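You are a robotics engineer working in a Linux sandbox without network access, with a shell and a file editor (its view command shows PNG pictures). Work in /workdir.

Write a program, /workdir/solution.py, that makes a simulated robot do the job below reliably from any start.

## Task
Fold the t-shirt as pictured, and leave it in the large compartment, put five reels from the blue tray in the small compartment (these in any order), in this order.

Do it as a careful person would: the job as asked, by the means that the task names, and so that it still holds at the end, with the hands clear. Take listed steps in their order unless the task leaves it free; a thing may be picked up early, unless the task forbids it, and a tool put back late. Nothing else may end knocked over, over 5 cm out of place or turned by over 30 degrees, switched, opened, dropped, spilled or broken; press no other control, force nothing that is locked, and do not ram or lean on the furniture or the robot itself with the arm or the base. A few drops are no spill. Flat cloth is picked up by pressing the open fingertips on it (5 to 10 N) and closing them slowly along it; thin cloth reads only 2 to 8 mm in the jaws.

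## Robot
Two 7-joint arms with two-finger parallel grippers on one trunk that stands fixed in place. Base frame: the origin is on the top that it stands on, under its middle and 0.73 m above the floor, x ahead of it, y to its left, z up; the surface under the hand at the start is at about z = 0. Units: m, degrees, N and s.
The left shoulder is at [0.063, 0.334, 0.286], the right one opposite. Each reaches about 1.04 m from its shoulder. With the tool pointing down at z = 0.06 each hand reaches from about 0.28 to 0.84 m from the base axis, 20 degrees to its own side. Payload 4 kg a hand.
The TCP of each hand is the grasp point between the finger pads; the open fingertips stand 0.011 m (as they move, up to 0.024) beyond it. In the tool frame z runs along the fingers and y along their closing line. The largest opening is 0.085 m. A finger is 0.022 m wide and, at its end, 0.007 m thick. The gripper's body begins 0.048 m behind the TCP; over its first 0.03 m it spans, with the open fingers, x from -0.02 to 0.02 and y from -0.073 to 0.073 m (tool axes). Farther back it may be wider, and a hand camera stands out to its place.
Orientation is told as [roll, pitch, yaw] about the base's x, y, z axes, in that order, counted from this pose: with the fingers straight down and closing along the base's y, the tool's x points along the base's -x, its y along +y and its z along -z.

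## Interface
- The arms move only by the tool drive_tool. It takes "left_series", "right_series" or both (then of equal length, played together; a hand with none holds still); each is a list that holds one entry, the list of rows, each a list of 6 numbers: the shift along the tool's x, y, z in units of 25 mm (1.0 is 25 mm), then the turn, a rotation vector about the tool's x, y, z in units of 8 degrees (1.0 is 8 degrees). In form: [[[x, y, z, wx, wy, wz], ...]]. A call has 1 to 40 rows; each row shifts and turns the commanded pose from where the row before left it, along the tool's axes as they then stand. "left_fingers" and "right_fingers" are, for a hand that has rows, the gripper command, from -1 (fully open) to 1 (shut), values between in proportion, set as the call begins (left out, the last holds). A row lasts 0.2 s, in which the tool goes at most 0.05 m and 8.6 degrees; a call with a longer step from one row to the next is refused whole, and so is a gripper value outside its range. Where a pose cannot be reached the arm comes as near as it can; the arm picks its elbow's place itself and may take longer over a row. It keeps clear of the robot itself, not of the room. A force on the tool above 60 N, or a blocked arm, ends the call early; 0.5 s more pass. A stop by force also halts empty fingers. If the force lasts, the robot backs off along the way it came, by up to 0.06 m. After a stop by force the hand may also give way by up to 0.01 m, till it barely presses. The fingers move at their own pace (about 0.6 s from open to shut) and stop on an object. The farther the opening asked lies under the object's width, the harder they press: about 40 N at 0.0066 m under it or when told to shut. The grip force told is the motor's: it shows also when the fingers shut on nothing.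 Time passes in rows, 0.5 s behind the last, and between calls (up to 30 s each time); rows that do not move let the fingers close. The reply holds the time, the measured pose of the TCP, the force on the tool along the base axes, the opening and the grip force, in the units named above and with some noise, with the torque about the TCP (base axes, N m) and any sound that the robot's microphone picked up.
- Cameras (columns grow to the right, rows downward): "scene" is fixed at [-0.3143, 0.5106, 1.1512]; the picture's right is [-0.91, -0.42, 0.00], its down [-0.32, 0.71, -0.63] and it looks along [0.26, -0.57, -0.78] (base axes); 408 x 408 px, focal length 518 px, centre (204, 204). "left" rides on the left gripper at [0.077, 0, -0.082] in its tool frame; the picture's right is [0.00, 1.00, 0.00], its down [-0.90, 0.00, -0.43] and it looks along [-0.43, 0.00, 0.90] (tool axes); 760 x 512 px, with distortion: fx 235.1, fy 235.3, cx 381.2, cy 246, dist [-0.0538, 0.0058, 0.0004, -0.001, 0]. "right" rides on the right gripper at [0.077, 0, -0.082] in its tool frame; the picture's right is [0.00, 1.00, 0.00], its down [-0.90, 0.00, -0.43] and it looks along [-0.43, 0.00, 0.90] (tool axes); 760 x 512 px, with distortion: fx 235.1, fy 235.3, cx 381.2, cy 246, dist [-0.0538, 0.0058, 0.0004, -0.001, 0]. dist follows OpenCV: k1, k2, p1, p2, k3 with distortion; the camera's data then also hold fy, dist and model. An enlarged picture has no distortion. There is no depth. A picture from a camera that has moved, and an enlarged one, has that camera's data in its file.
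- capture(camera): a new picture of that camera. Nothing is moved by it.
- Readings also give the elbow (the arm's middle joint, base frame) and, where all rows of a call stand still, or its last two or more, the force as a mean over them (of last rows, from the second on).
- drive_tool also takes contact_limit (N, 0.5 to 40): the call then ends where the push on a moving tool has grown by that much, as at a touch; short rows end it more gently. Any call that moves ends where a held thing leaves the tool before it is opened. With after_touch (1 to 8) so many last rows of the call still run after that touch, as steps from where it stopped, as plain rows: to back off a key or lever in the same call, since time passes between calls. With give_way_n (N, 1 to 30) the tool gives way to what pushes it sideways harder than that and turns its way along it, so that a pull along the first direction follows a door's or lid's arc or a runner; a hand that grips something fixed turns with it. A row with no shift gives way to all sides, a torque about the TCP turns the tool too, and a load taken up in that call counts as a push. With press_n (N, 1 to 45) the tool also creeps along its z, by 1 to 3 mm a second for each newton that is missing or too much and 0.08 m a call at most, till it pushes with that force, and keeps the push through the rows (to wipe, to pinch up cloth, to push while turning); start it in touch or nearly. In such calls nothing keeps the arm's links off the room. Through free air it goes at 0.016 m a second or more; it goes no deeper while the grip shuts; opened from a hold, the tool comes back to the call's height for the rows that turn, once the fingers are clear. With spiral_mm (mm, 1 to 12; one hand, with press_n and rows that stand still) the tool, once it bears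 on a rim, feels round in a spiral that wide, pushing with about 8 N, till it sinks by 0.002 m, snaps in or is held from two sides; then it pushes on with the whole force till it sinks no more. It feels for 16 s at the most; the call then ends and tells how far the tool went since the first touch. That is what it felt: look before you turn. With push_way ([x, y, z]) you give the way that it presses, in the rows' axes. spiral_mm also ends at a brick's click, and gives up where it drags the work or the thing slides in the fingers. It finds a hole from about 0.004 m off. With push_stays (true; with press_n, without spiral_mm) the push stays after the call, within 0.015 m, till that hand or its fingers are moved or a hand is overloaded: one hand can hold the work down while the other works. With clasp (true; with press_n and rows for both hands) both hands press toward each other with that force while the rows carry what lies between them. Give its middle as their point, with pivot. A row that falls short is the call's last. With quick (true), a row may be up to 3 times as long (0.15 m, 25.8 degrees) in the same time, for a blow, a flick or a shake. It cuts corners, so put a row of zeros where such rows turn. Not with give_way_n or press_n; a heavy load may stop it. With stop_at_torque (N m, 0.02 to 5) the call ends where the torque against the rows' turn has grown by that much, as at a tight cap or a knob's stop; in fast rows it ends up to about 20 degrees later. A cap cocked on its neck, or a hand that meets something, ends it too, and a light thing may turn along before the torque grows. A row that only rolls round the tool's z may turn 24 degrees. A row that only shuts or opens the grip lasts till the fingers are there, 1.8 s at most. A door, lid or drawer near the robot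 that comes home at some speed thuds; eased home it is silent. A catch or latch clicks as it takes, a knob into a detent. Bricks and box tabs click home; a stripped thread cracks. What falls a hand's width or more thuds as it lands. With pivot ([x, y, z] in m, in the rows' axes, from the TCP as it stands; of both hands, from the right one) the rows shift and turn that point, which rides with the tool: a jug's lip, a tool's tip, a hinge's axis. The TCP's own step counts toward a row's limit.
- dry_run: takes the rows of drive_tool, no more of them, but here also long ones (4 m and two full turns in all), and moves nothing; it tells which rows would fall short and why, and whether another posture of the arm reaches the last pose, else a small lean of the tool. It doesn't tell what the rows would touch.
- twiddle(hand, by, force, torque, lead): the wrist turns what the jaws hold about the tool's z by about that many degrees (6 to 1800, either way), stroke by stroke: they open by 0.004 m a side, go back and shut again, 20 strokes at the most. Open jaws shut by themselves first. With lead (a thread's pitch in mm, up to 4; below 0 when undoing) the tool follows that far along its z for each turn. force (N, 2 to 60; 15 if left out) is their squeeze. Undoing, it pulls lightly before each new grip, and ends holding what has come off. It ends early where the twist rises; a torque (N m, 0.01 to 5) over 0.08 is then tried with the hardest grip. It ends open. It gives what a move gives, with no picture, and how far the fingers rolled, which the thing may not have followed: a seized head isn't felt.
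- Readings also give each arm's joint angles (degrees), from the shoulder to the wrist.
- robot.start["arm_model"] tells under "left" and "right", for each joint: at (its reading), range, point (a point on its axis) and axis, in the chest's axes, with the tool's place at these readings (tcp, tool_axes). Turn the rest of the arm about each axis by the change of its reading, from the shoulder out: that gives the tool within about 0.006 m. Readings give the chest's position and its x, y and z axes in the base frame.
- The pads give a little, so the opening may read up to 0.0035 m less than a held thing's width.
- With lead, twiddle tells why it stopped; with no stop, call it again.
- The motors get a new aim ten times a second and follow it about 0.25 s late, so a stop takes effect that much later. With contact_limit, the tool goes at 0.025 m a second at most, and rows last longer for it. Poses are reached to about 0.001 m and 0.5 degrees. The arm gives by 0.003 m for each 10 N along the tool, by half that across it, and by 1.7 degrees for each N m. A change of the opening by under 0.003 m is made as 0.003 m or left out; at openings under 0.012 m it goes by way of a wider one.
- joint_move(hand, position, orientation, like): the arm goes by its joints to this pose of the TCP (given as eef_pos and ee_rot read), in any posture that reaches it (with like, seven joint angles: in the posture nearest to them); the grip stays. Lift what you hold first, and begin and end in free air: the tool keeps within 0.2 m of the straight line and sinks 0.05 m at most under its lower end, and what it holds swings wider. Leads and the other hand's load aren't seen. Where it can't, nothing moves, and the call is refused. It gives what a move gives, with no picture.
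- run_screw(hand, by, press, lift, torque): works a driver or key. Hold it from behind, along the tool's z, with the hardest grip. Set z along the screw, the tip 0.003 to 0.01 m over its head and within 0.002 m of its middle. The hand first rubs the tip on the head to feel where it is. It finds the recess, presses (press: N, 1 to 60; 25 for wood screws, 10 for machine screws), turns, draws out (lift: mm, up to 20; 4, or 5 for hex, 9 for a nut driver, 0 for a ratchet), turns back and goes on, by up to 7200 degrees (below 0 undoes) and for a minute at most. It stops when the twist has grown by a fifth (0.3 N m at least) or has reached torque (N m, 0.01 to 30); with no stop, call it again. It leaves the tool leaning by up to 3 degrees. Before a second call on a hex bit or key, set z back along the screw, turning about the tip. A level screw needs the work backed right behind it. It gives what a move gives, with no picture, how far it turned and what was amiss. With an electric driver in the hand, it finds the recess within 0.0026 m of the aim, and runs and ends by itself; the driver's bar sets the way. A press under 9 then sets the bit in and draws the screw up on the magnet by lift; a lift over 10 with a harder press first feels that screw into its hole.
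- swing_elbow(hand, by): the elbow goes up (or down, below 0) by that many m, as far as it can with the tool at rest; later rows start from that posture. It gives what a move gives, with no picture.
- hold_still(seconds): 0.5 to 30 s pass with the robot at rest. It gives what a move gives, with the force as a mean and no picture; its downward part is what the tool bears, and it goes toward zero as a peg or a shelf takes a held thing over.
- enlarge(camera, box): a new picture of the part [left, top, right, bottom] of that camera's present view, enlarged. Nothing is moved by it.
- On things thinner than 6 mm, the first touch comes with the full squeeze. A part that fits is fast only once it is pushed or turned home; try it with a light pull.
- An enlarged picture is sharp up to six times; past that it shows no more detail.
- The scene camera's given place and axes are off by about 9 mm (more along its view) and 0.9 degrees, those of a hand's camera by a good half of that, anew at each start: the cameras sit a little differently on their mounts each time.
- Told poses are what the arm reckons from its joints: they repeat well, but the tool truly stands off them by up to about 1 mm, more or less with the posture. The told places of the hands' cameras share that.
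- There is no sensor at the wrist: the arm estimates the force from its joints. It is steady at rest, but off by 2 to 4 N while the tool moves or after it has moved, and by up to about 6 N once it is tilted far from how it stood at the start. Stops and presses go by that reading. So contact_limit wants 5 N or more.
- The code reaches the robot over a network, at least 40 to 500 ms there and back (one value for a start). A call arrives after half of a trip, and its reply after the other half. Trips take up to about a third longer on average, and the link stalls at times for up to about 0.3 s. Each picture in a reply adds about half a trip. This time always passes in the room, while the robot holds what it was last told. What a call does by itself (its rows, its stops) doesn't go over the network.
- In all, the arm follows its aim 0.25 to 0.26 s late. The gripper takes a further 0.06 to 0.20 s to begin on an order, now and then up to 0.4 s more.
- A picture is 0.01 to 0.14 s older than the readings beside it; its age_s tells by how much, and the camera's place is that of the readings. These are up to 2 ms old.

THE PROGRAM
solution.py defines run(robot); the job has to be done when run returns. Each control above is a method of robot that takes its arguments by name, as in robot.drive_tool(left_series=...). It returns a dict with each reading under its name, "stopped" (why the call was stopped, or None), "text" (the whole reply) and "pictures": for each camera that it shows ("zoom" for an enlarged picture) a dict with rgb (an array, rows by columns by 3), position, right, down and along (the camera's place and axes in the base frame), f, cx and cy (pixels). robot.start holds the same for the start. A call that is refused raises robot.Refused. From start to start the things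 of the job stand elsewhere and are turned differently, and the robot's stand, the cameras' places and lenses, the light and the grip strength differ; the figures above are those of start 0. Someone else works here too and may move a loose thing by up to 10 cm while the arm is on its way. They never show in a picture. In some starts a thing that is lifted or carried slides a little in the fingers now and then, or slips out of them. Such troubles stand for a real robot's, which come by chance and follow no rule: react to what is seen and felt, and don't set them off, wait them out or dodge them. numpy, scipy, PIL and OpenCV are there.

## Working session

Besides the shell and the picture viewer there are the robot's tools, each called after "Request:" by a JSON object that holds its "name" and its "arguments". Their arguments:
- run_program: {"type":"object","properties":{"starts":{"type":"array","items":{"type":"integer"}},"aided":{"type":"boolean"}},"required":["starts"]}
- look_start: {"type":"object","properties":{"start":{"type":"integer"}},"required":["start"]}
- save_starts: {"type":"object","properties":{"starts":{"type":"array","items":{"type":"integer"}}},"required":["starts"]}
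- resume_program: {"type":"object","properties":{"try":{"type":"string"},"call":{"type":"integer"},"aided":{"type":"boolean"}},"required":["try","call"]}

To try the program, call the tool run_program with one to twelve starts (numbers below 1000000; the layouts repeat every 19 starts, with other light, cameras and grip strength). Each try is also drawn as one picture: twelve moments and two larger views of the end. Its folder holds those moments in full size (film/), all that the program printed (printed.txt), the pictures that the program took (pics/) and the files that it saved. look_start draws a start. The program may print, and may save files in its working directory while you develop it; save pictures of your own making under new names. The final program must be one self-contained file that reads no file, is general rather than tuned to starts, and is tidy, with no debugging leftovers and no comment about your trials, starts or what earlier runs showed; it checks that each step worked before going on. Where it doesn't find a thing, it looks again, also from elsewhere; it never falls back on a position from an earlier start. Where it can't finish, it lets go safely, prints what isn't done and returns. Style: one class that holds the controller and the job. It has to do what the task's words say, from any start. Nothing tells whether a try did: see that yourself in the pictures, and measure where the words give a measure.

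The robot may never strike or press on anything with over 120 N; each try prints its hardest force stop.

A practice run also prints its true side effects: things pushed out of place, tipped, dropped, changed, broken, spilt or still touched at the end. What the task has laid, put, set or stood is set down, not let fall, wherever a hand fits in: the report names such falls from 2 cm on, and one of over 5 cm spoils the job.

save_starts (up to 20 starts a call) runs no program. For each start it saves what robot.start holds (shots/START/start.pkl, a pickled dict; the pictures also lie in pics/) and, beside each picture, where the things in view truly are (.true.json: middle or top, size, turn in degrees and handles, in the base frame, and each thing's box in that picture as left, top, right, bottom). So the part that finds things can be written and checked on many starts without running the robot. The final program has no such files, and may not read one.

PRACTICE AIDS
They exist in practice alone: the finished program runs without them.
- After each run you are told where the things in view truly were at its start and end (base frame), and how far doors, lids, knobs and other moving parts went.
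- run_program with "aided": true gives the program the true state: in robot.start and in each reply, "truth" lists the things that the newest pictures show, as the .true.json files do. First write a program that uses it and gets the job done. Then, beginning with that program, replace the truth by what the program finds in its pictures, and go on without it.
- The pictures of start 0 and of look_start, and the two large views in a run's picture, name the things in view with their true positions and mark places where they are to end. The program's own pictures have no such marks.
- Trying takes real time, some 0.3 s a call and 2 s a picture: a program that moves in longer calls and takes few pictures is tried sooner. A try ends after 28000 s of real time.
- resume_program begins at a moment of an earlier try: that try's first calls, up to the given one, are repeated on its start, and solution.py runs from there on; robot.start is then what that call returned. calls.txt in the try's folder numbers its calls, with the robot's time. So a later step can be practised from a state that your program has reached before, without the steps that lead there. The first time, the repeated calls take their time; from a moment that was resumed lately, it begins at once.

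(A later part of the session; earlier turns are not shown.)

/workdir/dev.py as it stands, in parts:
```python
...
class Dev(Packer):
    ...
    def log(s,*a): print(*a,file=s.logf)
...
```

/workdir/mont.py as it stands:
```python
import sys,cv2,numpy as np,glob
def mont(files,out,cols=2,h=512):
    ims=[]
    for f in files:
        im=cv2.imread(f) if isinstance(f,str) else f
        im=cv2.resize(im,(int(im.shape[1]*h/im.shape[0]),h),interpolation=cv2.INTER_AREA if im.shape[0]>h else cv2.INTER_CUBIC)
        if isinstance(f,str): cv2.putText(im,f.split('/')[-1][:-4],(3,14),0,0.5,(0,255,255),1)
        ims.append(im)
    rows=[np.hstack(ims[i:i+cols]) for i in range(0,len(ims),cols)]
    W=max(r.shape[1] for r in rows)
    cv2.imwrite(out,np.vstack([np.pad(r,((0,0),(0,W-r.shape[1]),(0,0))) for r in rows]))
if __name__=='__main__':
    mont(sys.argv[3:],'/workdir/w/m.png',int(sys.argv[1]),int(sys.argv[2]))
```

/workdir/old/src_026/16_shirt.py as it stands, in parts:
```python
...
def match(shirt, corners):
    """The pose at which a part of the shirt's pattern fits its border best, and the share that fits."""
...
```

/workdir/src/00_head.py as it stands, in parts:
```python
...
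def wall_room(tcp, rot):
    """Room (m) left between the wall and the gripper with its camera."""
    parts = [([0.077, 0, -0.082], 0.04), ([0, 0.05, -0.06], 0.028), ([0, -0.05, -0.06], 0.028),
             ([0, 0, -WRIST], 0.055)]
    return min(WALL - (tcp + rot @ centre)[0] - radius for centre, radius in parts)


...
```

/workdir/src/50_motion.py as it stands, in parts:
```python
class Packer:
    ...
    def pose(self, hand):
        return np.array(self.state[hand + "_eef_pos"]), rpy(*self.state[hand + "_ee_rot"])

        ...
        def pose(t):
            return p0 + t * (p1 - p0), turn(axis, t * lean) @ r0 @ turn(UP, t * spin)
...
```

```bash
cd /workdir && cat packs.py t_ext.py t_fw.py exp22.py; ls runs | tail -20; ls start0/pics
```

```text
import sys,glob,re,cv2,numpy as np
from mont import mont
pats,cols,h=sys.argv[1].split(','),int(sys.argv[2]),int(sys.argv[3]); ims=[]
for pat in pats:
  for R in sorted(glob.glob('/workdir/runs/'+pat)):
    L=open(R+'/log.txt').read().split('\n'); last=None
    for l in L:
        if l.startswith('   shirt s'): last=l.split()[1]; mid=eval(re.search(r'mid(\S+)',l)[1])
        if re.match(r'<+ (fold_hem pose|inspect )',l):
            im=cv2.imread(R+'/'+last); r,c=650-mid[0],420-mid[1]-170; im=cv2.copyMakeBorder(im,150,150,150,150,0)[r+10:r+290,c+25:c+275]
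            im=cv2.resize(im,None,fx=2,fy=2,interpolation=cv2.INTER_CUBIC); cv2.putText(im,f"{R.split('start')[1]} {last[:4]}",(3,550),0,0.8,(255,0,0),2); ims.append(im)
mont(ims,'/workdir/w/m.png',cols,h)
import sys,re,glob
from dev import *
for pat in sys.argv[1].split(','):
 for R in sorted(glob.glob('/workdir/runs/'+pat)):
    run=R.split('/')[-1]; L=open(R+'/log.txt').read().split('\n'); out=[]; last=None; top=None
    for i,l in enumerate(L):
        if l.startswith('   shirt s'): last=int(l.split()[1][1:4])
        if l.startswith('   S top'): top=l.split()[2]
        m=re.match(r'<+ (fold_sides pose|fold_hem pose|inspect )',l)
        if m:
            z={'fold_sides pose':0.008,'fold_hem pose':0.014,'inspect ':0.018}[m[1]]
            sh=shirt_in(pic_of(run,last),z); (c,s,a)=cv2.minAreaRect((sh.border*1000).astype(np.float32))
            out.append(f'{m[1][:8]} {min(s):.0f}x{max(s):.0f} fill {sh.area*1e6/s[0]/s[1]:.2f} top {top}')
        if 'FAILED' in l and 'fold_sides' in l: out.append(l.split('@')[1])
    print(run[-11:],' | '.join(out))
import sys,re,glob
from dev import *
for pat in sys.argv[1].split(','):
 for R in sorted(glob.glob('/workdir/runs/'+pat)):
    run=R.split('/')[-1]; L=open(R+'/log.txt').read().split('\n'); last=None; pose=None; side=0
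    for i,l in enumerate(L):
        if l.startswith('   shirt s'): last=int(l.split()[1][1:4])
        m=re.match(r'>+ fold_side @\S+ \S+ (\S+) (\S+)',l)
        if m: pose=np.array(eval(m[1])); side=int(m[2]); tips=[]
        m=re.match(r'   tip guess\S+ -> (\S+)',l)
        if m and side: print(run[-7:],side,'tip',mm(own(pose,np.array(eval(m[1]))/1000)*(1,side)),end=' ')
        m=re.match(r'   settle 3 (\S+)',l)
        if m:
            pose=np.array(eval(m[1])); sh=shirt_in(pic_of(run,last)); print('folded',mm(extent(sh,pose,[(x,0.0) for x in np.linspace(0.03,0.39,7)],(0,-1))),end=' '); 
        if re.match(r'<+ fold_sides',l):
            if side>0:
                s=oblong(shirt_in(pic_of(run,last),0.008),pose,LENGTH-0.01); print('w',mm(s.widths),'FAIL' if 'FAIL' in l else '',end='')
            print(); side=0
import sys; sys.path.insert(0,'/workdir')
import dev
from dev import *
P0=((-0.12, 0.195, 0), (-0.062, 0.163, 0), (0.015, 0.094, -4), (0.068, 0.02, -7))
PATHS=[('now',-0.12,P0,0.15,0,0),
 ('taut',-0.15,((-0.125,0.205,0),(-0.05,0.18,0),(0.02,0.125,-4),(0.06,0.07,-7),(0.072,0.02,-7)),0.15,0,0),
 ('fast',-0.12,P0,0.4,0,0),
 ('slack',-0.12,((-0.115,0.185,0),(-0.085,0.12,0),(-0.02,0.06,-4),(0.068,0.02,-7)),0.15,0,0),
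 ('shift',-0.12,P0,0.15,0.012,0),
 ('drag',-0.15,((-0.13,0.19,0),(-0.07,0.12,0),(0.0,0.06,-4),(0.045,0.03,-7),(0.072,0.02,-7)),0.15,0,0),
 ('wide',-0.12,P0,0.15,0,0.004),
 ('now',-0.12,P0,0.15,0,0)]
class X(Dev):
    def ab(s,large,x,z,tilt=0,y=0,wide=0):
        r=s.abreast(np.r_[placed(large,(0,y)),large[2]],x,z,(11,-11),tilt)
        return {h:(p+np.array([0,SIDE[h]*wide,0]),rot) for h,(p,rot) in r.items()}
    def shirt_truth(s,large):
        t=[t for t in s.truth if 'shirt' in t['name']][0]
        return f"own{mm(own(large,np.array(t['own_corners'])[:,:2]))} neck{mm(own(large,t['neck'][:2]))} top {t['top_z']*1000:.0f}"
    def turn_into_tray(s,packet):
        s.rest()
        s.slide_tray(np.array([0.305, packet.shirt.border[:, 1].min() - 0.012 - TRAY[1], 0.0]))
        pose, leans = s.measure_packet(packet.pose).pose, (11, -11)
        print('bench',short(packet),s.shirt_truth(pose))
        s.rest()
        s.travel(s.abreast(pose, 0.015, 0.05, leans, 15), dict.fromkeys(HANDS, 0.045), 0.12)
        s.move(together([s.abreast(pose, 0.017, 0.007, leans, 15)]), 0.05)
        s.drive(together([s.abreast(pose, 0.024, 0.005, leans, 15)]), 0.02, gaps=dict.fromkeys(HANDS, 0))
        s.carry([s.abreast(pose, x, z, leans, tilt) for x, z, tilt in ((0.04, 0.08, 10), (0.08, 0.17, 0), (0.1, 0.245, 0))])
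        large=s.large()
        for k,(name,x0,path,speed,shift,wide) in enumerate(PATHS):
            if k: s.carry([s.ab(large,0.03,0.1),s.ab(large,-0.04,0.19),s.ab(large,x0,0.245,0,shift,wide)],0.2,rest=4)
            else: s.carry([s.ab(large,x0,0.245,0,shift,wide)],0.15,rest=5)
            hang=s.shirt_truth(large)
            s.carry([s.ab(large,x,z,tilt,shift*(1-i/(len(path)-1)),wide) for i,(x,z,tilt) in enumerate(path)],speed)
            e=[]
            for h in HANDS:
                sh=dev.shirt_in(s.picture(h),0.015); e.append(extent(sh,large,[(x,SIDE[h]*0.05) for x in (-0.085,-0.06,-0.035,-0.01,0.015)],(0,SIDE[h]))+0.05)
            print(name,'hang',hang,'\n      laid',s.shirt_truth(large),'L',mm(e[0]),'R',mm(e[1]),'W',mm(e[0]+e[1]))
        s.release(HANDS, 0.026 * heading(large[2]), (0.025, 0.04))
        s.rest(); s.slide_tray(np.array([0.37, MIDDLE - 0.005, 0.0])); print(s.inspect())
def run(robot):
    s=X(robot,resume=('028_start68',120))
    def job():
        strip=oblong(dev.shirt_in(s.picture('left',[140,0,620,300]),0.008),np.array([0.168,MIDDLE,0]),LENGTH-0.01); s.log(short(strip))
        s.turn_into_tray(s.fold_hem(strip))
    s.go(job)
027_start61
027_start62
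027_start63
027_start64
027_start65
027_start66
028_start67
028_start68
028_start69
028_start70
028_start71
028_start72
028_start73
028_start74
028_start75
028_start76
028_start77
028_start78
029_start68
030_start68
000_left.json
000_left.png
000_right.json
000_right.png
000_scene.json
000_scene.png
```

```bash
cd /workdir && python packs.py '028_*' 8 260 && python t_fw.py '028_*' && python t_ext.py '028_*'
```

```text
start67 -1 tip [272,98] folded [93,93,91,86,84,83,84] start67 1 tip [288,107] w [172,173,173,169,169,166,168,166,165] 
start68 -1 tip [285,107] folded [85,84,82,80,78,77,76] start68 1 tip [304,130] w [178,179,177,174,172,170,168,169,163] 
start68 -1 tip [293,110] folded [80,81,79,77,80,88,90] start68 1 tip [311,120] w [166,170,172,169,167,165,178,182,179] 
start69 -1 tip [281,107] folded [85,89,90,88,85,90,89] start69 1 tip [314,129] w [172,176,176,174,171,169,169,173,166] 
start69 -1 tip [285,110] folded [92,92,91,87,89,90,91] start69 1 tip [295,102] w [170,174,174,170,166,165,165,164,163] 
start70 -1 tip [302,120] folded [87,88,90,86,82,87,82] start70 1 tip [321,127] w [173,176,179,177,173,169,173,173,166] 
start71 -1 tip [332,103] folded [94,95,87,84,83,83,78] start71 1 tip [310,118] w [178,180,176,172,170,165,167,167,163] 
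start72 -1 tip [290,114] folded [90,93,92,90,88,91,89] start72 1 tip [320,133] w [172,175,176,175,173,170,170,169,163] 
start73 -1 tip [303,116] folded [94,92,92,90,84,86,84] start73 1 tip [309,126] w [175,174,175,174,170,161,161,160,155] 
start73 -1 tip [297,113] folded [92,88,90,86,82,84,85] start73 1 tip [324,123] w [176,172,179,179,173,171,172,172,170] 
start74 -1 tip [307,89] folded [88,84,81,78,74,75,77] start74 1 tip [318,128] w [175,175,175,171,169,166,169,168,169] 
start74 -1 tip [279,104] folded [87,85,81,74,82,92,92] start74 1 tip [326,129] w [176,178,173,169,163,168,174,179,175] 
start75 -1 tip [301,127] folded [88,90,89,88,86,88,87] start75 1 tip [316,126] w [176,179,181,180,177,176,175,173,168] 
start76 -1 tip [279,103] folded [93,95,94,92,91,94,90] start76 1 tip [330,122] w [170,172,172,171,167,164,166,162,158] 
start77 -1 tip [295,120] folded [86,88,88,87,84,93,91] start77 1 tip [312,124] w [173,175,176,176,173,168,174,179,175] 
start78 -1 tip [320,90] folded [87,87,86,83,80,79,76] start78 1 tip [340,110] w [177,179,178,173,169,164,160,157,149] FAIL
start78 -1 tip [301,120] folded [87,92,92,91,87,91,88] start78 1 tip [320,131] w [167,173,177,175,174,171,174,173,167] 
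028_start67 fold_sid 173x435 fill 0.94 top 42 | fold_hem 175x213 fill 0.93 top 42 | inspect  190x220 fill 0.85 top 48
028_start68 fold_sid 177x435 fill 0.94 top 43 | fold_hem 176x215 fill 0.94 top 41 | inspect  197x223 fill 0.84 top 45 | fold_sid 180x432 fill 0.92 top 40 | fold_hem 182x209 fill 0.93 top 42 | inspect  199x226 fill 0.88 top 42
028_start69 fold_sid 177x434 fill 0.94 top 51 | fold_hem 176x218 fill 0.93 top 42 | inspect  190x235 fill 0.86 top 45 | fold_sid 174x435 fill 0.93 top 35 | fold_hem 176x218 fill 0.94 top 37 | inspect  196x220 fill 0.87 top 39
028_start70 fold_sid 178x437 fill 0.93 top 31 | fold_hem 180x217 fill 0.90 top 49 | inspect  190x228 fill 0.88 top 43
028_start71 fold_sid 179x434 fill 0.92 top 35 | fold_hem 179x214 fill 0.93 top 38 | inspect  189x227 fill 0.90 top 44
028_start72 fold_sid 175x436 fill 0.95 top 36 | fold_hem 175x212 fill 0.94 top 40 | inspect  185x231 fill 0.88 top 42
028_start73 fold_sid 173x435 fill 0.93 top 35 | fold_hem 173x223 fill 0.91 top 39 | inspect  177x223 fill 0.89 top 48 | fold_sid 178x436 fill 0.94 top 34 | fold_hem 177x216 fill 0.94 top 41 | inspect  201x235 fill 0.84 top 42
028_start74 fold_sid 175x437 fill 0.94 top 50 | fold_hem 177x215 fill 0.93 top 41 | inspect  191x232 fill 0.86 top 43 | fold_sid 179x428 fill 0.94 top 46 | fold_hem 187x211 fill 0.92 top 40 | inspect  197x227 fill 0.89 top 47
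028_start75 fold_sid 180x435 fill 0.94 top 43 | fold_hem 179x212 fill 0.94 top 39 | inspect  188x235 fill 0.86 top 42
028_start76 fold_sid 172x432 fill 0.94 top 49 | fold_hem 171x213 fill 0.93 top 41 | inspect  185x226 fill 0.88 top 45
028_start77 fold_sid 178x436 fill 0.94 top 35 | fold_hem 181x215 fill 0.92 top 41 | inspect  188x223 fill 0.91 top 40
028_start78 150 the sides did not fold straight | fold_sid 176x433 fill 0.95 top 31 | fold_hem 173x211 fill 0.95 top 40 | inspect  195x228 fill 0.86 top 43
```

View /workdir/w/m.png

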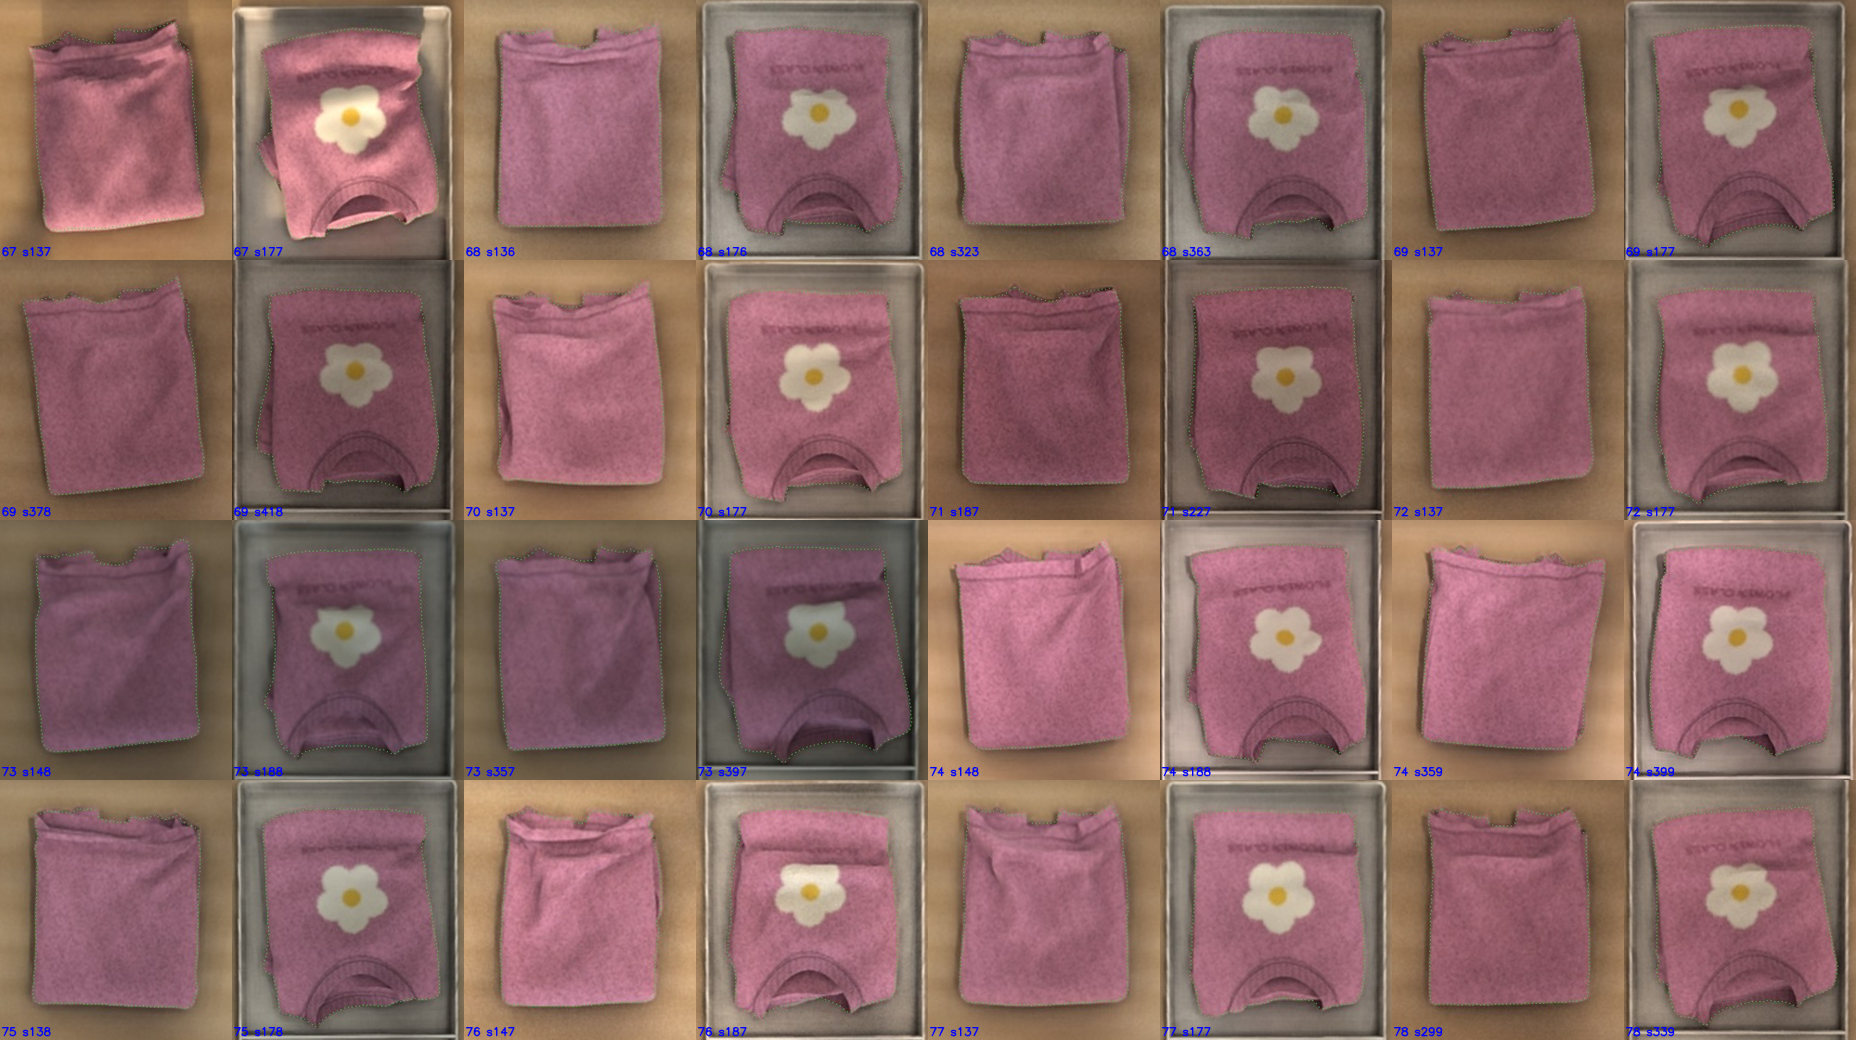

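```bash
cd /workdir && cat > t_flap.py <<'E'
import sys,re,glob
from dev import *
rows={'strip':[],'packet':[],'tray':[]}
for pat in sys.argv[1].split(','):
 for R in sorted(glob.glob('/workdir/runs/'+pat)):
    run=R.split('/')[-1]; L=open(R+'/log.txt').read().split('\n'); S=None; lastp=None
    for i,l in enumerate(L):
        if l.startswith('   S top'):
            m=re.match(r'   S top (\S+) own (\S+) neck (\S+)',l); S=np.array(eval(m[2]))[:,:2]/1000; N=np.array(eval(m[3]))[:2]/1000
        m=re.match(r'<+ (\w+) pose(\S+) w(\S+) near(\S+) far(\S+)',l)
        if m: lastp=m
        k=None
        if m and m[1]=='fold_sides': k='strip'
        if m and m[1]=='fold_hem': k='packet'
        if re.match(r'<+ inspect ',l): k='tray'
        if k:
            p=np.array(eval(lastp[2])); w=np.array(eval(lastp[3])); near=np.array(eval(lastp[4])); far=np.array(eval(lastp[5]))
            c=own(p,S); n=own(p,N)
            rows[k].append(np.r_[c.ravel()*1000,n*1000,w[[0,2,4,6,8]],near[0]-near[-1],far[0]-far[-1],p[2]])
np.set_printoptions(linewidth=200,suppress=True)
for k,r in rows.items():
    r=np.array(r); print(k,'hemR hemL slL slR neck | widths | near slant, far slant, turn')
    if len(sys.argv)>2: print(r.round().astype(int))
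    print('mean',r.mean(0).round().astype(int)); print('sd  ',r.std(0).round().astype(int))
E
python t_flap.py '028_*' v
```

```text
strip hemR hemL slL slR neck | widths | near slant, far slant, turn
[[  0 -14   4  28 290   7 286  -9 420   0 172 173 169 168 165  -7  -2   0]
 [ -3 -26  10  36 312 -38 291  11 419  -3 178 177 172 168 163  -7   1   0]
 [ -1 -11   8  26 316 -23 296  38 416  -3 166 172 167 178 179  -6  -5   1]
 [  7 -22   4  28 318 -44 296  21 420   9 172 176 171 169 166  -1  -6   0]
 [  2 -19   4  21 302  10 288  10 422  -4 170 174 166 165 163  -5  -1   3]
 [  2 -24   2  28 327 -47 312  47 423  -1 173 179 173 173 166  -4  -5   0]
 [  6 -25  11  31 323 -41 354   7 422 -14 178 176 170 167 163  -5   7  -1]
 [  3 -19   9  26 328 -54 302  39 425   4 171 176 173 170 164  -2  -5   0]
 [ -2 -21   4  20 314 -53 304  47 423   7 174 175 170 161 154  -3  -7   2]
 [  1 -29  12  26 330 -39 318  46 422  -2 176 179 173 172 170  -5   1   2]
 [ -5 -19   7  41 322 -37 298  -5 420 -12 175 175 169 169 169 -10   3   2]
 [  7 -24   5  38 322 -51 289  13 420   7 176 173 163 174 176   2  -9  -3]
 [  4 -30   5  27 323 -49 314  52 424  -3 176 182 177 175 168  -4   2  -1]
 [ -1 -17   5  21 326 -53 275  22 421  13 170 172 168 166 158  -2 -16  -2]
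 [  5 -26   5  26 321 -41 317  48 423   2 173 176 173 174 174  -2  -3  -1]
 [  4 -21   2  20 330 -55 314  46 420   7 167 177 174 174 167  -5  -7   0]]
mean [  2 -22   6  28 319 -38 303  27 421   1 173 176 170 170 167  -4  -3   0]
sd   [ 4  5  3  6 10 19 18 20  2  7  3  3  3  4  6  3  5  2]
packet hemR hemL slL slR neck | widths | near slant, far slant, turn
[[211 -17 184  53  83   1  71 -12 203  -7 175 172 174 172 161   2  13   5]
 [213 -28 202  37  93 -37  75  11 199  -2 178 175 174 171 174   2   4   0]
 [207  -4 187  43  97 -27  78  36 198  -3 175 178 183 181 164   3   0   0]
 [212 -21 204  19 103 -42  82  22 204   6 174 176 175 174 168   3  11   5]
 [213 -26 210  39 103   3  73   7 205 -12 171 172 173 173 175   2   2   6]
 [209 -18 206  29 104 -49  94  52 200  -1 179 179 178 171 172 -11   6   3]
 [211 -31 193  40 108 -44 138   2 205 -21 181 179 175 171 172  -3   6   1]
 [211 -24 194  29 110 -58  84  39 205   2 174 174 173 171 169   8   6   2]
 [219 -35 208  22 101 -63  83  42 203   6 172 173 173 168 170   9  11   2]
 [215 -25 193  35 124 -46 108  42 210  -7 174 174 176 175 174   3   0   2]
 [213 -19 195  40 111 -41  85  -7 205 -16 173 174 173 175 175   2  14   4]
 [211 -35 210  51 112 -53  76  14 206  12 172 176 179 182 187   7  -2  -6]
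 [205 -21 211  31 103 -54  97  52 201 -10 179 176 177 178 176  -1  -7  -1]
 [214 -16 203  18 120 -57  62  21 206   9 167 169 172 168 157   8   2  -2]
 [210 -20 210  32 100 -40  98  50 203   3 183 179 179 177 168   3   5   0]
 [212 -14 204  32 117 -62  97  45 200   4 173 173 172 168 164   2  -3   0]]
mean [212 -22 201  34 106 -42  88  26 203  -2 175 175 175 173 170   2   4   1]
sd   [ 3  8  8 10 10 19 17 21  3  9  4  3  3  4  7  5  6  3]
tray hemR hemL slL slR neck | widths | near slant, far slant, turn
[[ 15 -32  50  85 113   9 115  -4   2   1 168 176 176 161 172   8  -5   8]
 [ 10 -55  30  65 100 -40 109  11   2  -3 170 194 178 163 168   0  -9   2]
 [ 16 -15  39  75  88 -30  90  34   5  -7 183 191 198 191 174   2  -5   4]
 [ 27 -32  29  53 105 -39 116  26   2   2 176 188 175 172 169   4  -7   7]
 [ 17 -51  29  73 102   3 113  13   8  -5 174 197 182 168 166  -1  -5   3]
 [ 14 -37  45  68  81 -46  92  51   4   0 176 185 181 178 175   6 -10   5]
 [ 21 -62  32  49  80 -44  52   3   4 -13 172 189 182 176 171 -11   0   3]
 [ 19 -31  29  51  90 -56 103  42   4   1 176 184 179 173 168   6  -4   3]
 [ 18 -36  21  42 111 -59 100  49   2   9 163 175 163 163 166   2  -1   2]
 [ 23 -35  45  82  69 -44  75  46   5  -3 189 191 194 182 170  -4 -15   7]
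 [ 26 -42  47  60  84 -29 104   2  11  -9 175 191 174 167 166  -1  -4   5]
 [ 28 -41  31  62  80 -44  99  17  16  11 191 197 192 181 174  11  -1  -1]
 [ 17 -35  25  51  90 -53  93  51   2  -4 177 187 178 173 178   5  -7   5]
 [ 25 -23  24  54  86 -53 116  24   7  11 174 185 180 172 163  10  -6   1]
 [ 17 -28  17  54  93 -42  79  47   8   1 182 188 182 177 174   9  -3   1]
 [ 18 -24  25  67  84 -57  84  37   3   3 182 190 183 175 177   9  -2   6]]
mean [ 19 -36  32  62  91 -39  96  28   5   0 177 188 181 173 171   3  -5   4]
sd   [ 5 12 10 12 12 19 17 18  4  7  7  6  8  8  4  6  4  2]
```

```bash
cd /workdir && cat > t_wr.py <<'E'
import sys,re,glob
from dev import *
for R in sorted(glob.glob('/workdir/runs/'+sys.argv[1])):
    L=open(R+'/log.txt').read().split('\n'); on=False; out=[]
    for l in L:
        if re.match(r'>+ fold_hem',l): on=True; out=[]
        if on and re.match(r'>+ measure_packet',l):
            on=False; print(R[-7:],out[-6:])
        m=re.match(r'#\d+ \S+ ([lr]) (\[\S+\]) (\[\S+\])',l)
        if on and m: out.append((m[1],eval(m[2])[0],round(1000*wall_room(np.array(eval(m[2]))/1000,rpy(*eval(m[3]))))))
E
python t_wr.py '028_*'; grep -n -A42 '> fold_hem' runs/028_start72/log.txt | cut -c1-200 | head -80
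```

```text
start67 [('l', 544, 48), ('r', 545, 48), ('l', 544, 48), ('r', 544, 49), ('l', 575, 17), ('r', 575, 18)]
start68 [('l', 546, 46), ('r', 544, 49), ('l', 546, 46), ('r', 544, 49), ('l', 576, 16), ('r', 576, 17)]
start68 [('l', 536, 57), ('r', 537, 56), ('l', 536, 57), ('r', 537, 56), ('l', 567, 26), ('r', 569, 24)]
start69 [('l', 542, 50), ('r', 542, 51), ('l', 543, 49), ('r', 541, 52), ('l', 573, 19), ('r', 572, 21)]
start69 [('l', 538, 55), ('r', 546, 46), ('l', 538, 55), ('r', 546, 46), ('l', 568, 25), ('r', 576, 16)]
start70 [('l', 543, 49), ('r', 544, 49), ('l', 544, 48), ('r', 544, 49), ('l', 575, 17), ('r', 573, 20)]
start71 [('l', 544, 48), ('r', 541, 52), ('l', 544, 48), ('r', 541, 52), ('l', 575, 17), ('r', 573, 20)]
start72 [('l', 547, 45), ('r', 548, 45), ('l', 548, 44), ('r', 548, 45), ('l', 578, 14), ('r', 578, 15)]
start73 [('l', 540, 53), ('r', 546, 46), ('l', 541, 52), ('r', 546, 46), ('l', 571, 22), ('r', 576, 16)]
start73 [('l', 541, 52), ('r', 546, 47), ('l', 541, 52), ('r', 546, 47), ('l', 572, 21), ('r', 576, 17)]
start74 [('l', 536, 57), ('r', 541, 51), ('l', 536, 57), ('r', 541, 51), ('l', 567, 26), ('r', 572, 20)]
start74 [('l', 547, 45), ('r', 540, 53), ('l', 546, 47), ('r', 540, 53), ('l', 576, 17), ('r', 571, 22)]
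start75 [('l', 543, 49), ('r', 540, 53), ('l', 543, 49), ('r', 540, 53), ('l', 573, 19), ('r', 570, 23)]
start76 [('l', 548, 44), ('r', 543, 50), ('l', 548, 44), ('r', 543, 50), ('l', 578, 14), ('r', 573, 20)]
start77 [('l', 542, 51), ('r', 540, 53), ('l', 541, 52), ('r', 540, 53), ('l', 573, 20), ('r', 571, 22)]
start78 [('l', 542, 50), ('r', 540, 53), ('l', 540, 53), ('r', 539, 54), ('l', 572, 20), ('r', 570, 23)]
281:>>> fold_hem @122 312s pose[0.167,-0.154,0.136] w[171,175,176,175,173,170,170,169,164] near[-2,-3,-4,-3,1,2,2,2,0] far[422,431,426,421,419,420,424,432,427]
282-#123 317s/1876 l [449,282,301] [0,0,-180] F[0,1,1] g85.2 q[20,12,16,94,-3,74,-3] 
283->>>> set_upright @123 317s right [0.174,-0.211,0.132] <(3, 3)> 35
284-#124 326s/1887 rJ [174,-210,132] [0,24,90] F[1,2,0] g24.3 q[103,20,48,135,-1,50,-142] 
285->>>> pinch @124 326s {left:([0.174,-0.077,0.022],<(3, 3)>),right:([0.174,-0.211,0.022],<(3, 3)>)} 0.034
286-#125 330s/1892 l [174,-76,51] [0,-23,-90] F[0,-1,-1] g33.9 q[47,36,-27,131,-51,-9,-105] 
287-#125 330s/1892 r [174,-211,52] [0,24,90] F[0,1,1] g34.5 q[92,35,37,140,-14,31,-133] 
288-#126 332s/1902 l [174,-78,28] [0,-23,-90] F[1,2,6] g34.5 q[44,42,-32,132,-47,-17,-107] 
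289-#126 332s/1902 r [174,-211,28] [0,24,90] F[1,1,11] g35.1 q[89,40,33,140,-18,27,-131] 
290-   S top 36 own [[170,-174,16],[177,-128,17],[495,-207,21],[469,-114,17]] neck [592,-149,2] open 0.49
291-#127 334s/1918 l [175,-78,30] [0,-23,-90] F[1,0,9] g2.4 q[44,42,-33,132,-46,-17,-107] 
292-#127 334s/1918 r [175,-210,30] [0,24,90] F[3,1,15] g3.3 q[89,39,33,140,-17,27,-131] 
293-   S top 35 own [[172,-175,26],[167,-128,20],[484,-208,20],[461,-112,16]] neck [585,-150,2] open 0.47
294-#128 337s/1951 l [335,-77,208] [0,-23,-90] F[0,2,1] g2.4 q[56,20,13,106,-32,41,-112] 
295-#128 337s/1951 r [337,-211,206] [0,24,90] F[0,2,0] g2.7 q[81,22,53,113,3,64,-119] 
296-   S top 199 own [[345,-171,196],[348,-126,188],[482,-209,20],[455,-114,17]] neck [581,-147,2] open 0.3
297-#129 337s capture right
298-   shirt s129.jpg mid[488,-171] area 0.026 print 0.00
299-#130 341s/1998 l [547,-82,45] [18,-11,-94] F[-1,0,-1] g2.4 q[52,49,18,89,-26,24,-108] 
300-#130 341s/1998 r [548,-224,45] [-18,-7,92] F[1,2,1] g2.7 q[13,37,5,115,-42,10,-58] 
301-   S top 52 own [[557,-180,49],[569,-119,11],[489,-210,11],[460,-114,16]] neck [581,-147,2] open 0.24
302-#131 343s/2024 l [548,-82,44] [18,-10,-94] F[2,0,1] g22.5 q[52,49,19,89,-26,24,-108] 
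303-#131 343s/2024 r [548,-223,45] [-18,-7,92] F[2,2,1] g21.9 q[13,37,5,115,-42,10,-58] 
304-   S top 43 own [[560,-174,41],[568,-119,9],[488,-209,11],[459,-114,16]] neck [581,-147,2] open 0.24
305-#132 344s/2041 l [578,-82,115] [18,-10,-94] F[0,0,0] g45.6 q[52,45,22,81,-23,36,-110] 
306-#132 344s/2041 r [578,-222,116] [-18,-7,92] F[2,1,-1] g44.7 q[23,32,19,107,-35,26,-67] 
307-   S top 40 own [[588,-173,4],[569,-121,4],[488,-210,11],[459,-114,16]] neck [581,-147,2] open 0.24
308->>>> measure_packet @132 344s [0.365,-0.153,0.136]
309-#133 348s/2046 l [450,280,299] [0,0,-180] F[-2,1,-1] g45.6 q[-25,17,-42,92,11,75,-19] 
310-#133 348s/2046 r [453,-550,299] [0,0,-180] F[2,2,2] g44.7 q[-60,27,-48,82,20,79,11] 
311->>>>> set_upright @133 348s left [0.450,0.280,0.300] <(3, 3)>
312-#134 351s/2049 lJ [450,280,300] [0,0,-180] F[0,2,0] g45.6 q[0,12,-8,93,1,73,-9] 
313->>>>> set_upright @134 351s right [0.450,-0.550,0.300] <(3, 3)>
314-#135 354s/2054 rJ [450,-550,301] [0,0,-180] F[1,1,0] g44.7 q[-29,19,0,83,0,76,29] 
315-#136 358s/2057 l [374,-151,389] [0,5,0] F[2,2,0] g85.2 q[46,48,-43,23,28,115,114] 
316-#137 358s enlarge left
317-   shirt s137.jpg mid[479,-151] area 0.035 print 0.00
318-<<<< measure_packet pose[0.376,-0.155,1.555] w[174,176,174,173,173,173,171,171,169] near[7,6,4,1,0,-1,-1,-2,-1] far[211,208,207,209,199,199,202,211,205]
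319-<<< fold_hem pose[0.376,-0.155,1.555] w[174,176,174,173,173,173,171,171,169] near[7,6,4,1,0,-1,-1,-2,-1] far[211,208,207,209,199,199,202,211,205]
320->>> turn_into_tray @137 358s pose[0.376,-0.155,1.555] w[174,176,174,173,173,173,171,171,169] near[7,6,4,1,0,-1,-1,-2,-1] far[211,208,207,209,199,199,202,211,205]
321-#138 363s/2067 l [451,280,302] [0,1,180] F[0,0,-1] g85.2 q[10,12,3,93,0,73,-6] 
322->>>> slide_tray @138 363s [0.305,-0.372,0.000]
323-#139 366s/2070 r [188,-713,194] [0,0,-180] F[0,2,0] g60.0 q[-64,20,9,104,-4,56,76] 
```

```bash
cd /workdir && cat runs/030_start68/printed.txt | cut -c1-260; cat src/80_reels.py src/65_rigid.py
```

```text
bench pose[0.378,-0.140,-0.393] w[178,177,177,175,174,172,169,170,178] near[2,2,1,1,0,-1,-2,-2,-2] far[219,211,213,196,194,194,204,207,208] own[[215,-30],[196,36],[92,-38],[74,11]] neck[199,-2] top 39
now hang own[[-105,-43],[-103,40],[-122,-39],[-116,12]] neck[-129,-10] top 270 
      laid own[[-86,-53],[-80,63],[6,-41],[10,12]] neck[-99,-11] top 48 L [73,95,98,96,94] R [89,100,94,91,90] W [162,195,192,187,184]
taut hang own[[-139,-45],[-139,47],[-148,-39],[-143,16]] neck[-154,-12] top 271 
      laid own[[-70,-43],[-58,47],[23,-38],[30,15]] neck[-84,-13] top 52 L [66,78,92,94,94] R [74,92,95,89,88] W [140,170,187,183,182]
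fast hang own[[-105,-41],[-106,44],[-115,-38],[-111,17]] neck[-121,-12] top 271 
      laid own[[-97,-45],[-85,47],[-4,-39],[8,16]] neck[-105,-12] top 48 L [82,96,97,94,93] R [94,99,95,91,90] W [176,195,192,185,183]
slack hang own[[-114,-41],[-109,39],[-119,-40],[-113,16]] neck[-123,-18] top 270 
      laid own[[-96,-39],[-89,44],[-10,-41],[-1,13]] neck[-101,-13] top 48 L [79,96,95,94,92] R [96,99,94,91,88] W [175,195,189,185,180]
shift hang own[[-108,-24],[-107,52],[-120,-29],[-112,27]] neck[-121,-5] top 272 
      laid own[[-103,-31],[-90,54],[-14,-38],[0,18]] neck[-105,-10] top 47 L [85,102,102,98,98] R [90,91,91,91,87] W [175,193,193,189,185]
drag hang own[[-140,-34],[-140,40],[-152,-39],[-142,18]] neck[-157,-15] top 272 
      laid own[[-97,-34],[-78,56],[-20,-34],[-4,21]] neck[-102,-10] top 48 L [84,96,100,97,93] R [95,94,93,92,89] W [179,190,193,189,182]
wide hang own[[-108,-33],[-106,41],[-122,-34],[-111,26]] neck[-126,-14] top 271 
      laid own[[-101,-33],[-91,44],[-20,-35],[-4,25]] neck[-106,-14] top 48 L [85,94,97,94,93] R [96,99,97,97,93] W [181,193,194,191,186]
now hang own[[-114,-36],[-112,35],[-122,-36],[-112,27]] neck[-132,-18] top 272 
      laid own[[-101,-30],[-91,42],[-21,-34],[-5,30]] neck[-106,-12] top 49 L [87,94,93,92,90] R [95,97,95,95,91] W [182,191,188,187,181]
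[]
    # ------------------------------------------------------------ the reels

    def in_small(self, xy):
        x, y = own(self.place["kit tray"], xy)
        return abs(x - SMALL) < 0.03 and abs(y) < 0.105

    def find_reel(self):
        """Look for a reel that is not in the small compartment yet, from one place after another."""
        for x, y, z, lean in ((0.23, 0.1, 0.22, -0.3), (0.42, 0.12, 0.25, 0.0), (0.42, MIDDLE, 0.25, 0.0),
                              (0.25, MIDDLE, 0.25, -0.3)):
            self.travel({"left": self.easy("left", [x, y, z], (0, 1), (-1, 0), (lean, 0))}, {"left": OPEN}, 0.15)
            seen = reels_in(self.picture("left"), (0.0, 0.63, -0.45, 0.39))
            loose = [reel for reel in seen if not self.in_small(reel)]
            if loose:
                return loose
        return []

    def slot_pose(self, grip, reel, slot):
        """The pose that holds a reel, gripped like this, at a place along the small compartment."""
        tray = self.place["kit tray"]
        spin = turn(UP, tray[2] - 90 - bearing(np.cross(grip[1][:, 1], -UP)))
        return at(placed(tray, (SMALL, slot)), 0) + spin @ (grip[0] - at(reel, 0)), spin @ grip[1]

    def reel_grip(self, reel, slots):
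        """The easiest grip for a reel, and the one of these slots that suits it."""
        options = []
        for angle in range(0, 360, 10):
            rot = self.easy("left", at(reel, 0.035), heading(angle + 90), heading(angle), level=True)[1]
            lean = abs(rot[2, 0])
            position = at(reel, 0.02) - (TIPS - 0.002 - (0.011 - 0.008 * lean) / -rot[2, 2]) * rot[:, 2]
            wrist = position - WRIST * rot[:, 2]
            if abs((angle - bearing(wrist[:2] - self.base("left")) + 180) % 360 - 180) > 155:
                continue
            parts = position + np.array([[0.077, 0, -0.082], [0, 0.06, -0.06], [0, -0.06, -0.06]]) @ rot.T
            room = min(np.linalg.norm(parts[:, :2] - post, axis=1).min() for post in ((0, 0), self.base("left")))
            for slot in slots:
                there = self.slot_pose((position, rot), reel, slot)
                strain = self.strain("left", position, rot[:, 2]) + self.strain("left", there[0], there[1][:, 2])
                cost = (2 * lean + 0.7 * max(-rot[2, 0], 0) + 50 * strain + 30 * max(0.1 - room, 0)
                        + 50 * max(-wall_room(position, rot), 0) + 0.002 * abs((angle + 270) % 360 - 180) - 0.2 * slot)
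                options.append((cost, (position, rot), slot))
        return min(options, key=lambda option: option[0])[1:]

    def pick_reel(self, reel, slots):
        """Take up the reel that was seen here. Returns its place, the grip and its slot, or None."""
        for _ in range(3):
            grip, slot = self.reel_grip(reel, slots)
            self.travel({"left": raised(grip, 0.085)}, {"left": 0.056}, 0.13)
            area = (reel[0] - 0.14, reel[0] + 0.14, reel[1] - 0.14, reel[1] + 0.14)
            seen = [r for r in reels_in(self.picture("left"), area) if not self.in_small(r)]
            if not seen:
                return None
            before, reel = reel, min(seen, key=lambda r: np.linalg.norm(r - reel))
            if np.linalg.norm(reel - before) < 0.012:
                break
        else:
            return None
        grip = (grip[0] + at(reel - before, 0), grip[1])
        self.move({"left": [raised(grip, 0.03)]}, 0.15)
        if self.feel_to("left", grip) < 0.004:
            self.jaws({"left": 0})
        if self.holds("left") and abs(self.gap("left") - REEL) < 0.005:
            return reel, (self.pose("left")[0], grip[1]), slot
        self.jaws({"left": 0.056})
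        self.move({"left": [raised(grip, 0.085)]})
        return None

    def place_reel(self, reel, grip, slot):
        """Carry the reel low over the bench, and set it down in its slot."""
        self.move({"left": [raised(grip, CARRY)]}, 0.15)
        for _ in range(3):
            there = self.slot_pose(grip, reel, slot)
            halfway = at((0.26, 0.03), grip[0][2] + CARRY)
            turned = self.way_round("left", self.pose("left"), (halfway, there[1]))
            self.move({"left": [turned, raised(there, CARRY)]}, 0.2, 40)
            if self.confirm(KIT_TRAY, "left") or self.spot(KIT_TRAY, [self.picture("left")]):
                break
            self.move({"left": [raised(there, 0.2)]})
            if not self.spot(KIT_TRAY, [self.picture("left")]):
                self.travel({"right": self.easy("right", [0.3, -0.42, 0.33], (0, 1), (1, 0), (0.3, 0.2))}, height=0.33)
                self.spot(KIT_TRAY, [self.picture("right")])
                self.rest("right")
        else:
            raise Failed("the kit tray was not found")
        there = self.slot_pose(grip, reel, slot)
        self.move({"left": [raised(there, CARRY), raised(there, 0.03)]}, 0.1)
        if self.feel_to("left", raised(there, 0.0005)) > 0.014:
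            raise Failed("the reel does not go down into the compartment")
        self.jaws({"left": REEL + 0.011})
        self.move({"left": [raised(there, 0.07)]}, 0.12)

    def stowed_reels(self):
        """Look into the small compartment. Returns how far along it each reel stands."""
        tray = self.place["kit tray"]
        x, y = placed(tray, (SMALL, 0.0))
        self.travel({"left": self.easy("left", [x + 0.05, y, 0.2], (0, 1), (-1, 0), (-0.2, 0))}, {"left": OPEN}, 0.15)
        cam = self.picture("left")
        pose = refine(KIT_TRAY, [cam], tray)
        if pose is None:
            self.look_for(KIT_TRAY, tray[1])
        else:
            self.place["kit tray"] = pose
        return [own(self.place["kit tray"], reel)[1] for reel in reels_in(cam, (x - 0.15, x + 0.15, y - 0.25, y + 0.25))
                if self.in_small(reel)]

    def pack_reels(self):
        """Move the reels into the small compartment. Returns how many stand there."""
        self.rest()
        stowed, loose = [], []
        for _ in range(16):
            slots = [y for y in np.linspace(-0.085, 0.085, 5) if all(abs(y - other) > REEL + 0.002 for other in stowed)]
            loose = loose or self.find_reel()
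            if not slots or not loose:
                break
            loose.sort(key=lambda reel: np.linalg.norm(reel - self.base("left")))
            try:
                picked = self.pick_reel(loose.pop(0), slots)
                if picked:
                    self.place_reel(*picked)
                    stowed.append(picked[2])
                else:
                    loose = []
            except Failed as trouble:
                print(f"Trying again: {trouble}")
                self.let_go()
                loose = []
            if not loose:
                stowed = self.stowed_reels()
                if len(stowed) == 5:
                    break
        return len(stowed)

    # ------------------------------------------------------------ sliding the leaflet and the kit tray

    def approach(self, thing, hand, standing, gap, height):
        """Take the hand to where standing(pose) says, and make sure that the thing is still there."""
        for _ in range(4):
            before = self.place[thing.name]
            self.travel({hand: standing(before)}, {hand: gap}, height)
            if not self.confirm(thing, hand):
                self.look_for(thing, before[1])
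            elif np.linalg.norm(self.place[thing.name][:2] - before[:2]) < 0.03:
                return self.place[thing.name]
        raise Failed(f"the {thing.name} is not where it was seen")

    @staticmethod
    def leaflet_grip(pose):
        """The grip on the leaflet's left edge, turned so little that the wrist keeps off the wall and the arm."""
        edge = placed(pose, on_panel(PANEL_HALF - 0.005, 0.095))
        frame = (0, 0, np.clip(pose[2], -2.0, 4.0))
        slope, right = placed(frame, on_panel(0, 1)), placed(frame, (0, -1, 0))
        rot = tool(right - 0.36 * slope, np.cross(right, slope))
        return edge, flip_if(rot, rot[2, 0] < 0)

    def slide_leaflet(self, hand, goal):
        """Slide the leaflet to a pose by its left edge. Returns where it stood."""
        def standing(pose):
            position, rot = self.leaflet_grip(pose)
            return position - 0.12 * rot[:, 2] + [-0.04, 0.0, 0.02], rot
        goal = np.r_[goal[:2], np.clip(goal[2], -2.0, 4.0)]
        origin = None
        for _ in range(4):
            pose = self.approach(LEAFLET, hand, standing, 0.05, 0.3)
            origin = pose if origin is None else origin
            if np.linalg.norm(pose[:2] - goal[:2]) < 0.015 and abs(pose[2] - goal[2]) < 15:
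                break
            position, rot = self.leaflet_grip(pose)
            self.move({hand: [(position - 0.05 * rot[:, 2], rot)]})
            self.drive({hand: [position]}, 0.05)
            self.jaws({hand: 0})
            if self.holds(hand):
                near, far = sorted((pose, goal), key=lambda p: -p[1])
                square = np.array([far[0], near[1] - 0.03, 0.0])
                way = [square, goal] if near[1] - far[1] > 0.05 else [goal]
                self.drive({hand: [self.leaflet_grip(p) for p in way]}, 0.12, 15)
                position, rot = self.pose(hand)
                angle = bearing(np.cross(UP, rot[:, 1]) * np.sign(np.cross(UP, rot[:, 1])[1])) - 90
                self.place["leaflet"] = np.r_[(position - self.leaflet_grip(np.r_[0, 0, angle])[0])[:2], angle]
            self.jaws({hand: 0.05})
            self.move({hand: [position - 0.06 * rot[:, 2], standing(self.place["leaflet"])]})
            if self.confirm(LEAFLET, hand) and np.linalg.norm(self.place["leaflet"][:2] - goal[:2]) < 0.015:
                break
        else:
            raise Failed("the leaflet did not follow the hand")
        position, rot = self.pose(hand)
        self.drive({hand: [self.easy(hand, position + 0.09 * UP, rot[:, 1], rot[:, 0], 0.7 * rot[:2, 2])]}, 0.2, 60)
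        self.rest(hand)
        return origin

    def park_leaflet(self):
        """Slide the leaflet along the wall to the right, out of the way."""
        self.rest()
        self.home["leaflet"] = self.place["leaflet"]
        if self.place["leaflet"][1] > HAND_OVER[1]:
            self.home["leaflet"] = self.slide_leaflet("left", HAND_OVER)
        self.slide_leaflet("right", PARKED)

    def return_leaflet(self):
        self.rest()
        home = self.home["leaflet"]
        if self.place["leaflet"][1] < HAND_OVER[1] - 0.02:
            self.slide_leaflet("right", HAND_OVER if home[1] > HAND_OVER[1] else home)
        if home[1] > HAND_OVER[1]:
            self.slide_leaflet("left", home)

    def tray_grip(self, pose):
        """The right hand's grip on the kit tray's right wall."""
        ahead = heading(pose[2])
        return self.fingers_at("right", placed(pose, (LARGE, 0.002 - TRAY[1])), 0.01, ahead, level=True)

    def slide_tray(self, goal):
        """Slide the kit tray to a pose, passing in front of the right arm's foot."""
        def standing(pose):
            return raised(self.tray_grip(pose), 0.16)
        for attempt in range(4):
            pose = self.approach(KIT_TRAY, "right", standing, 0.06, 0.2)
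            self.home.setdefault("kit tray", pose)
            if np.linalg.norm(pose[:2] - goal[:2]) < 0.008 and abs(pose[2] - goal[2]) < 3:
                return
            grip = self.tray_grip(pose)
            self.move({"right": [raised(grip, 0.025)]}, gaps={"right": 0.018})
            if self.feel_to("right", grip) < 0.005:
                self.jaws({"right": 0})
            if self.holds("right"):
                way = [goal]
                if (pose[1] < -0.5) != (goal[1] < -0.5):
                    way.insert(0, np.array([0.305, -0.53, 0.0]))
                if not self.drive({"right": [self.tray_grip(p) for p in way]}, 0.1, 15):
                    self.place["kit tray"] = goal
            self.jaws({"right": 0.018})
            self.move({"right": [raised(self.pose("right"), 0.05)]})
        raise Failed("the kit tray did not follow the hand")
```

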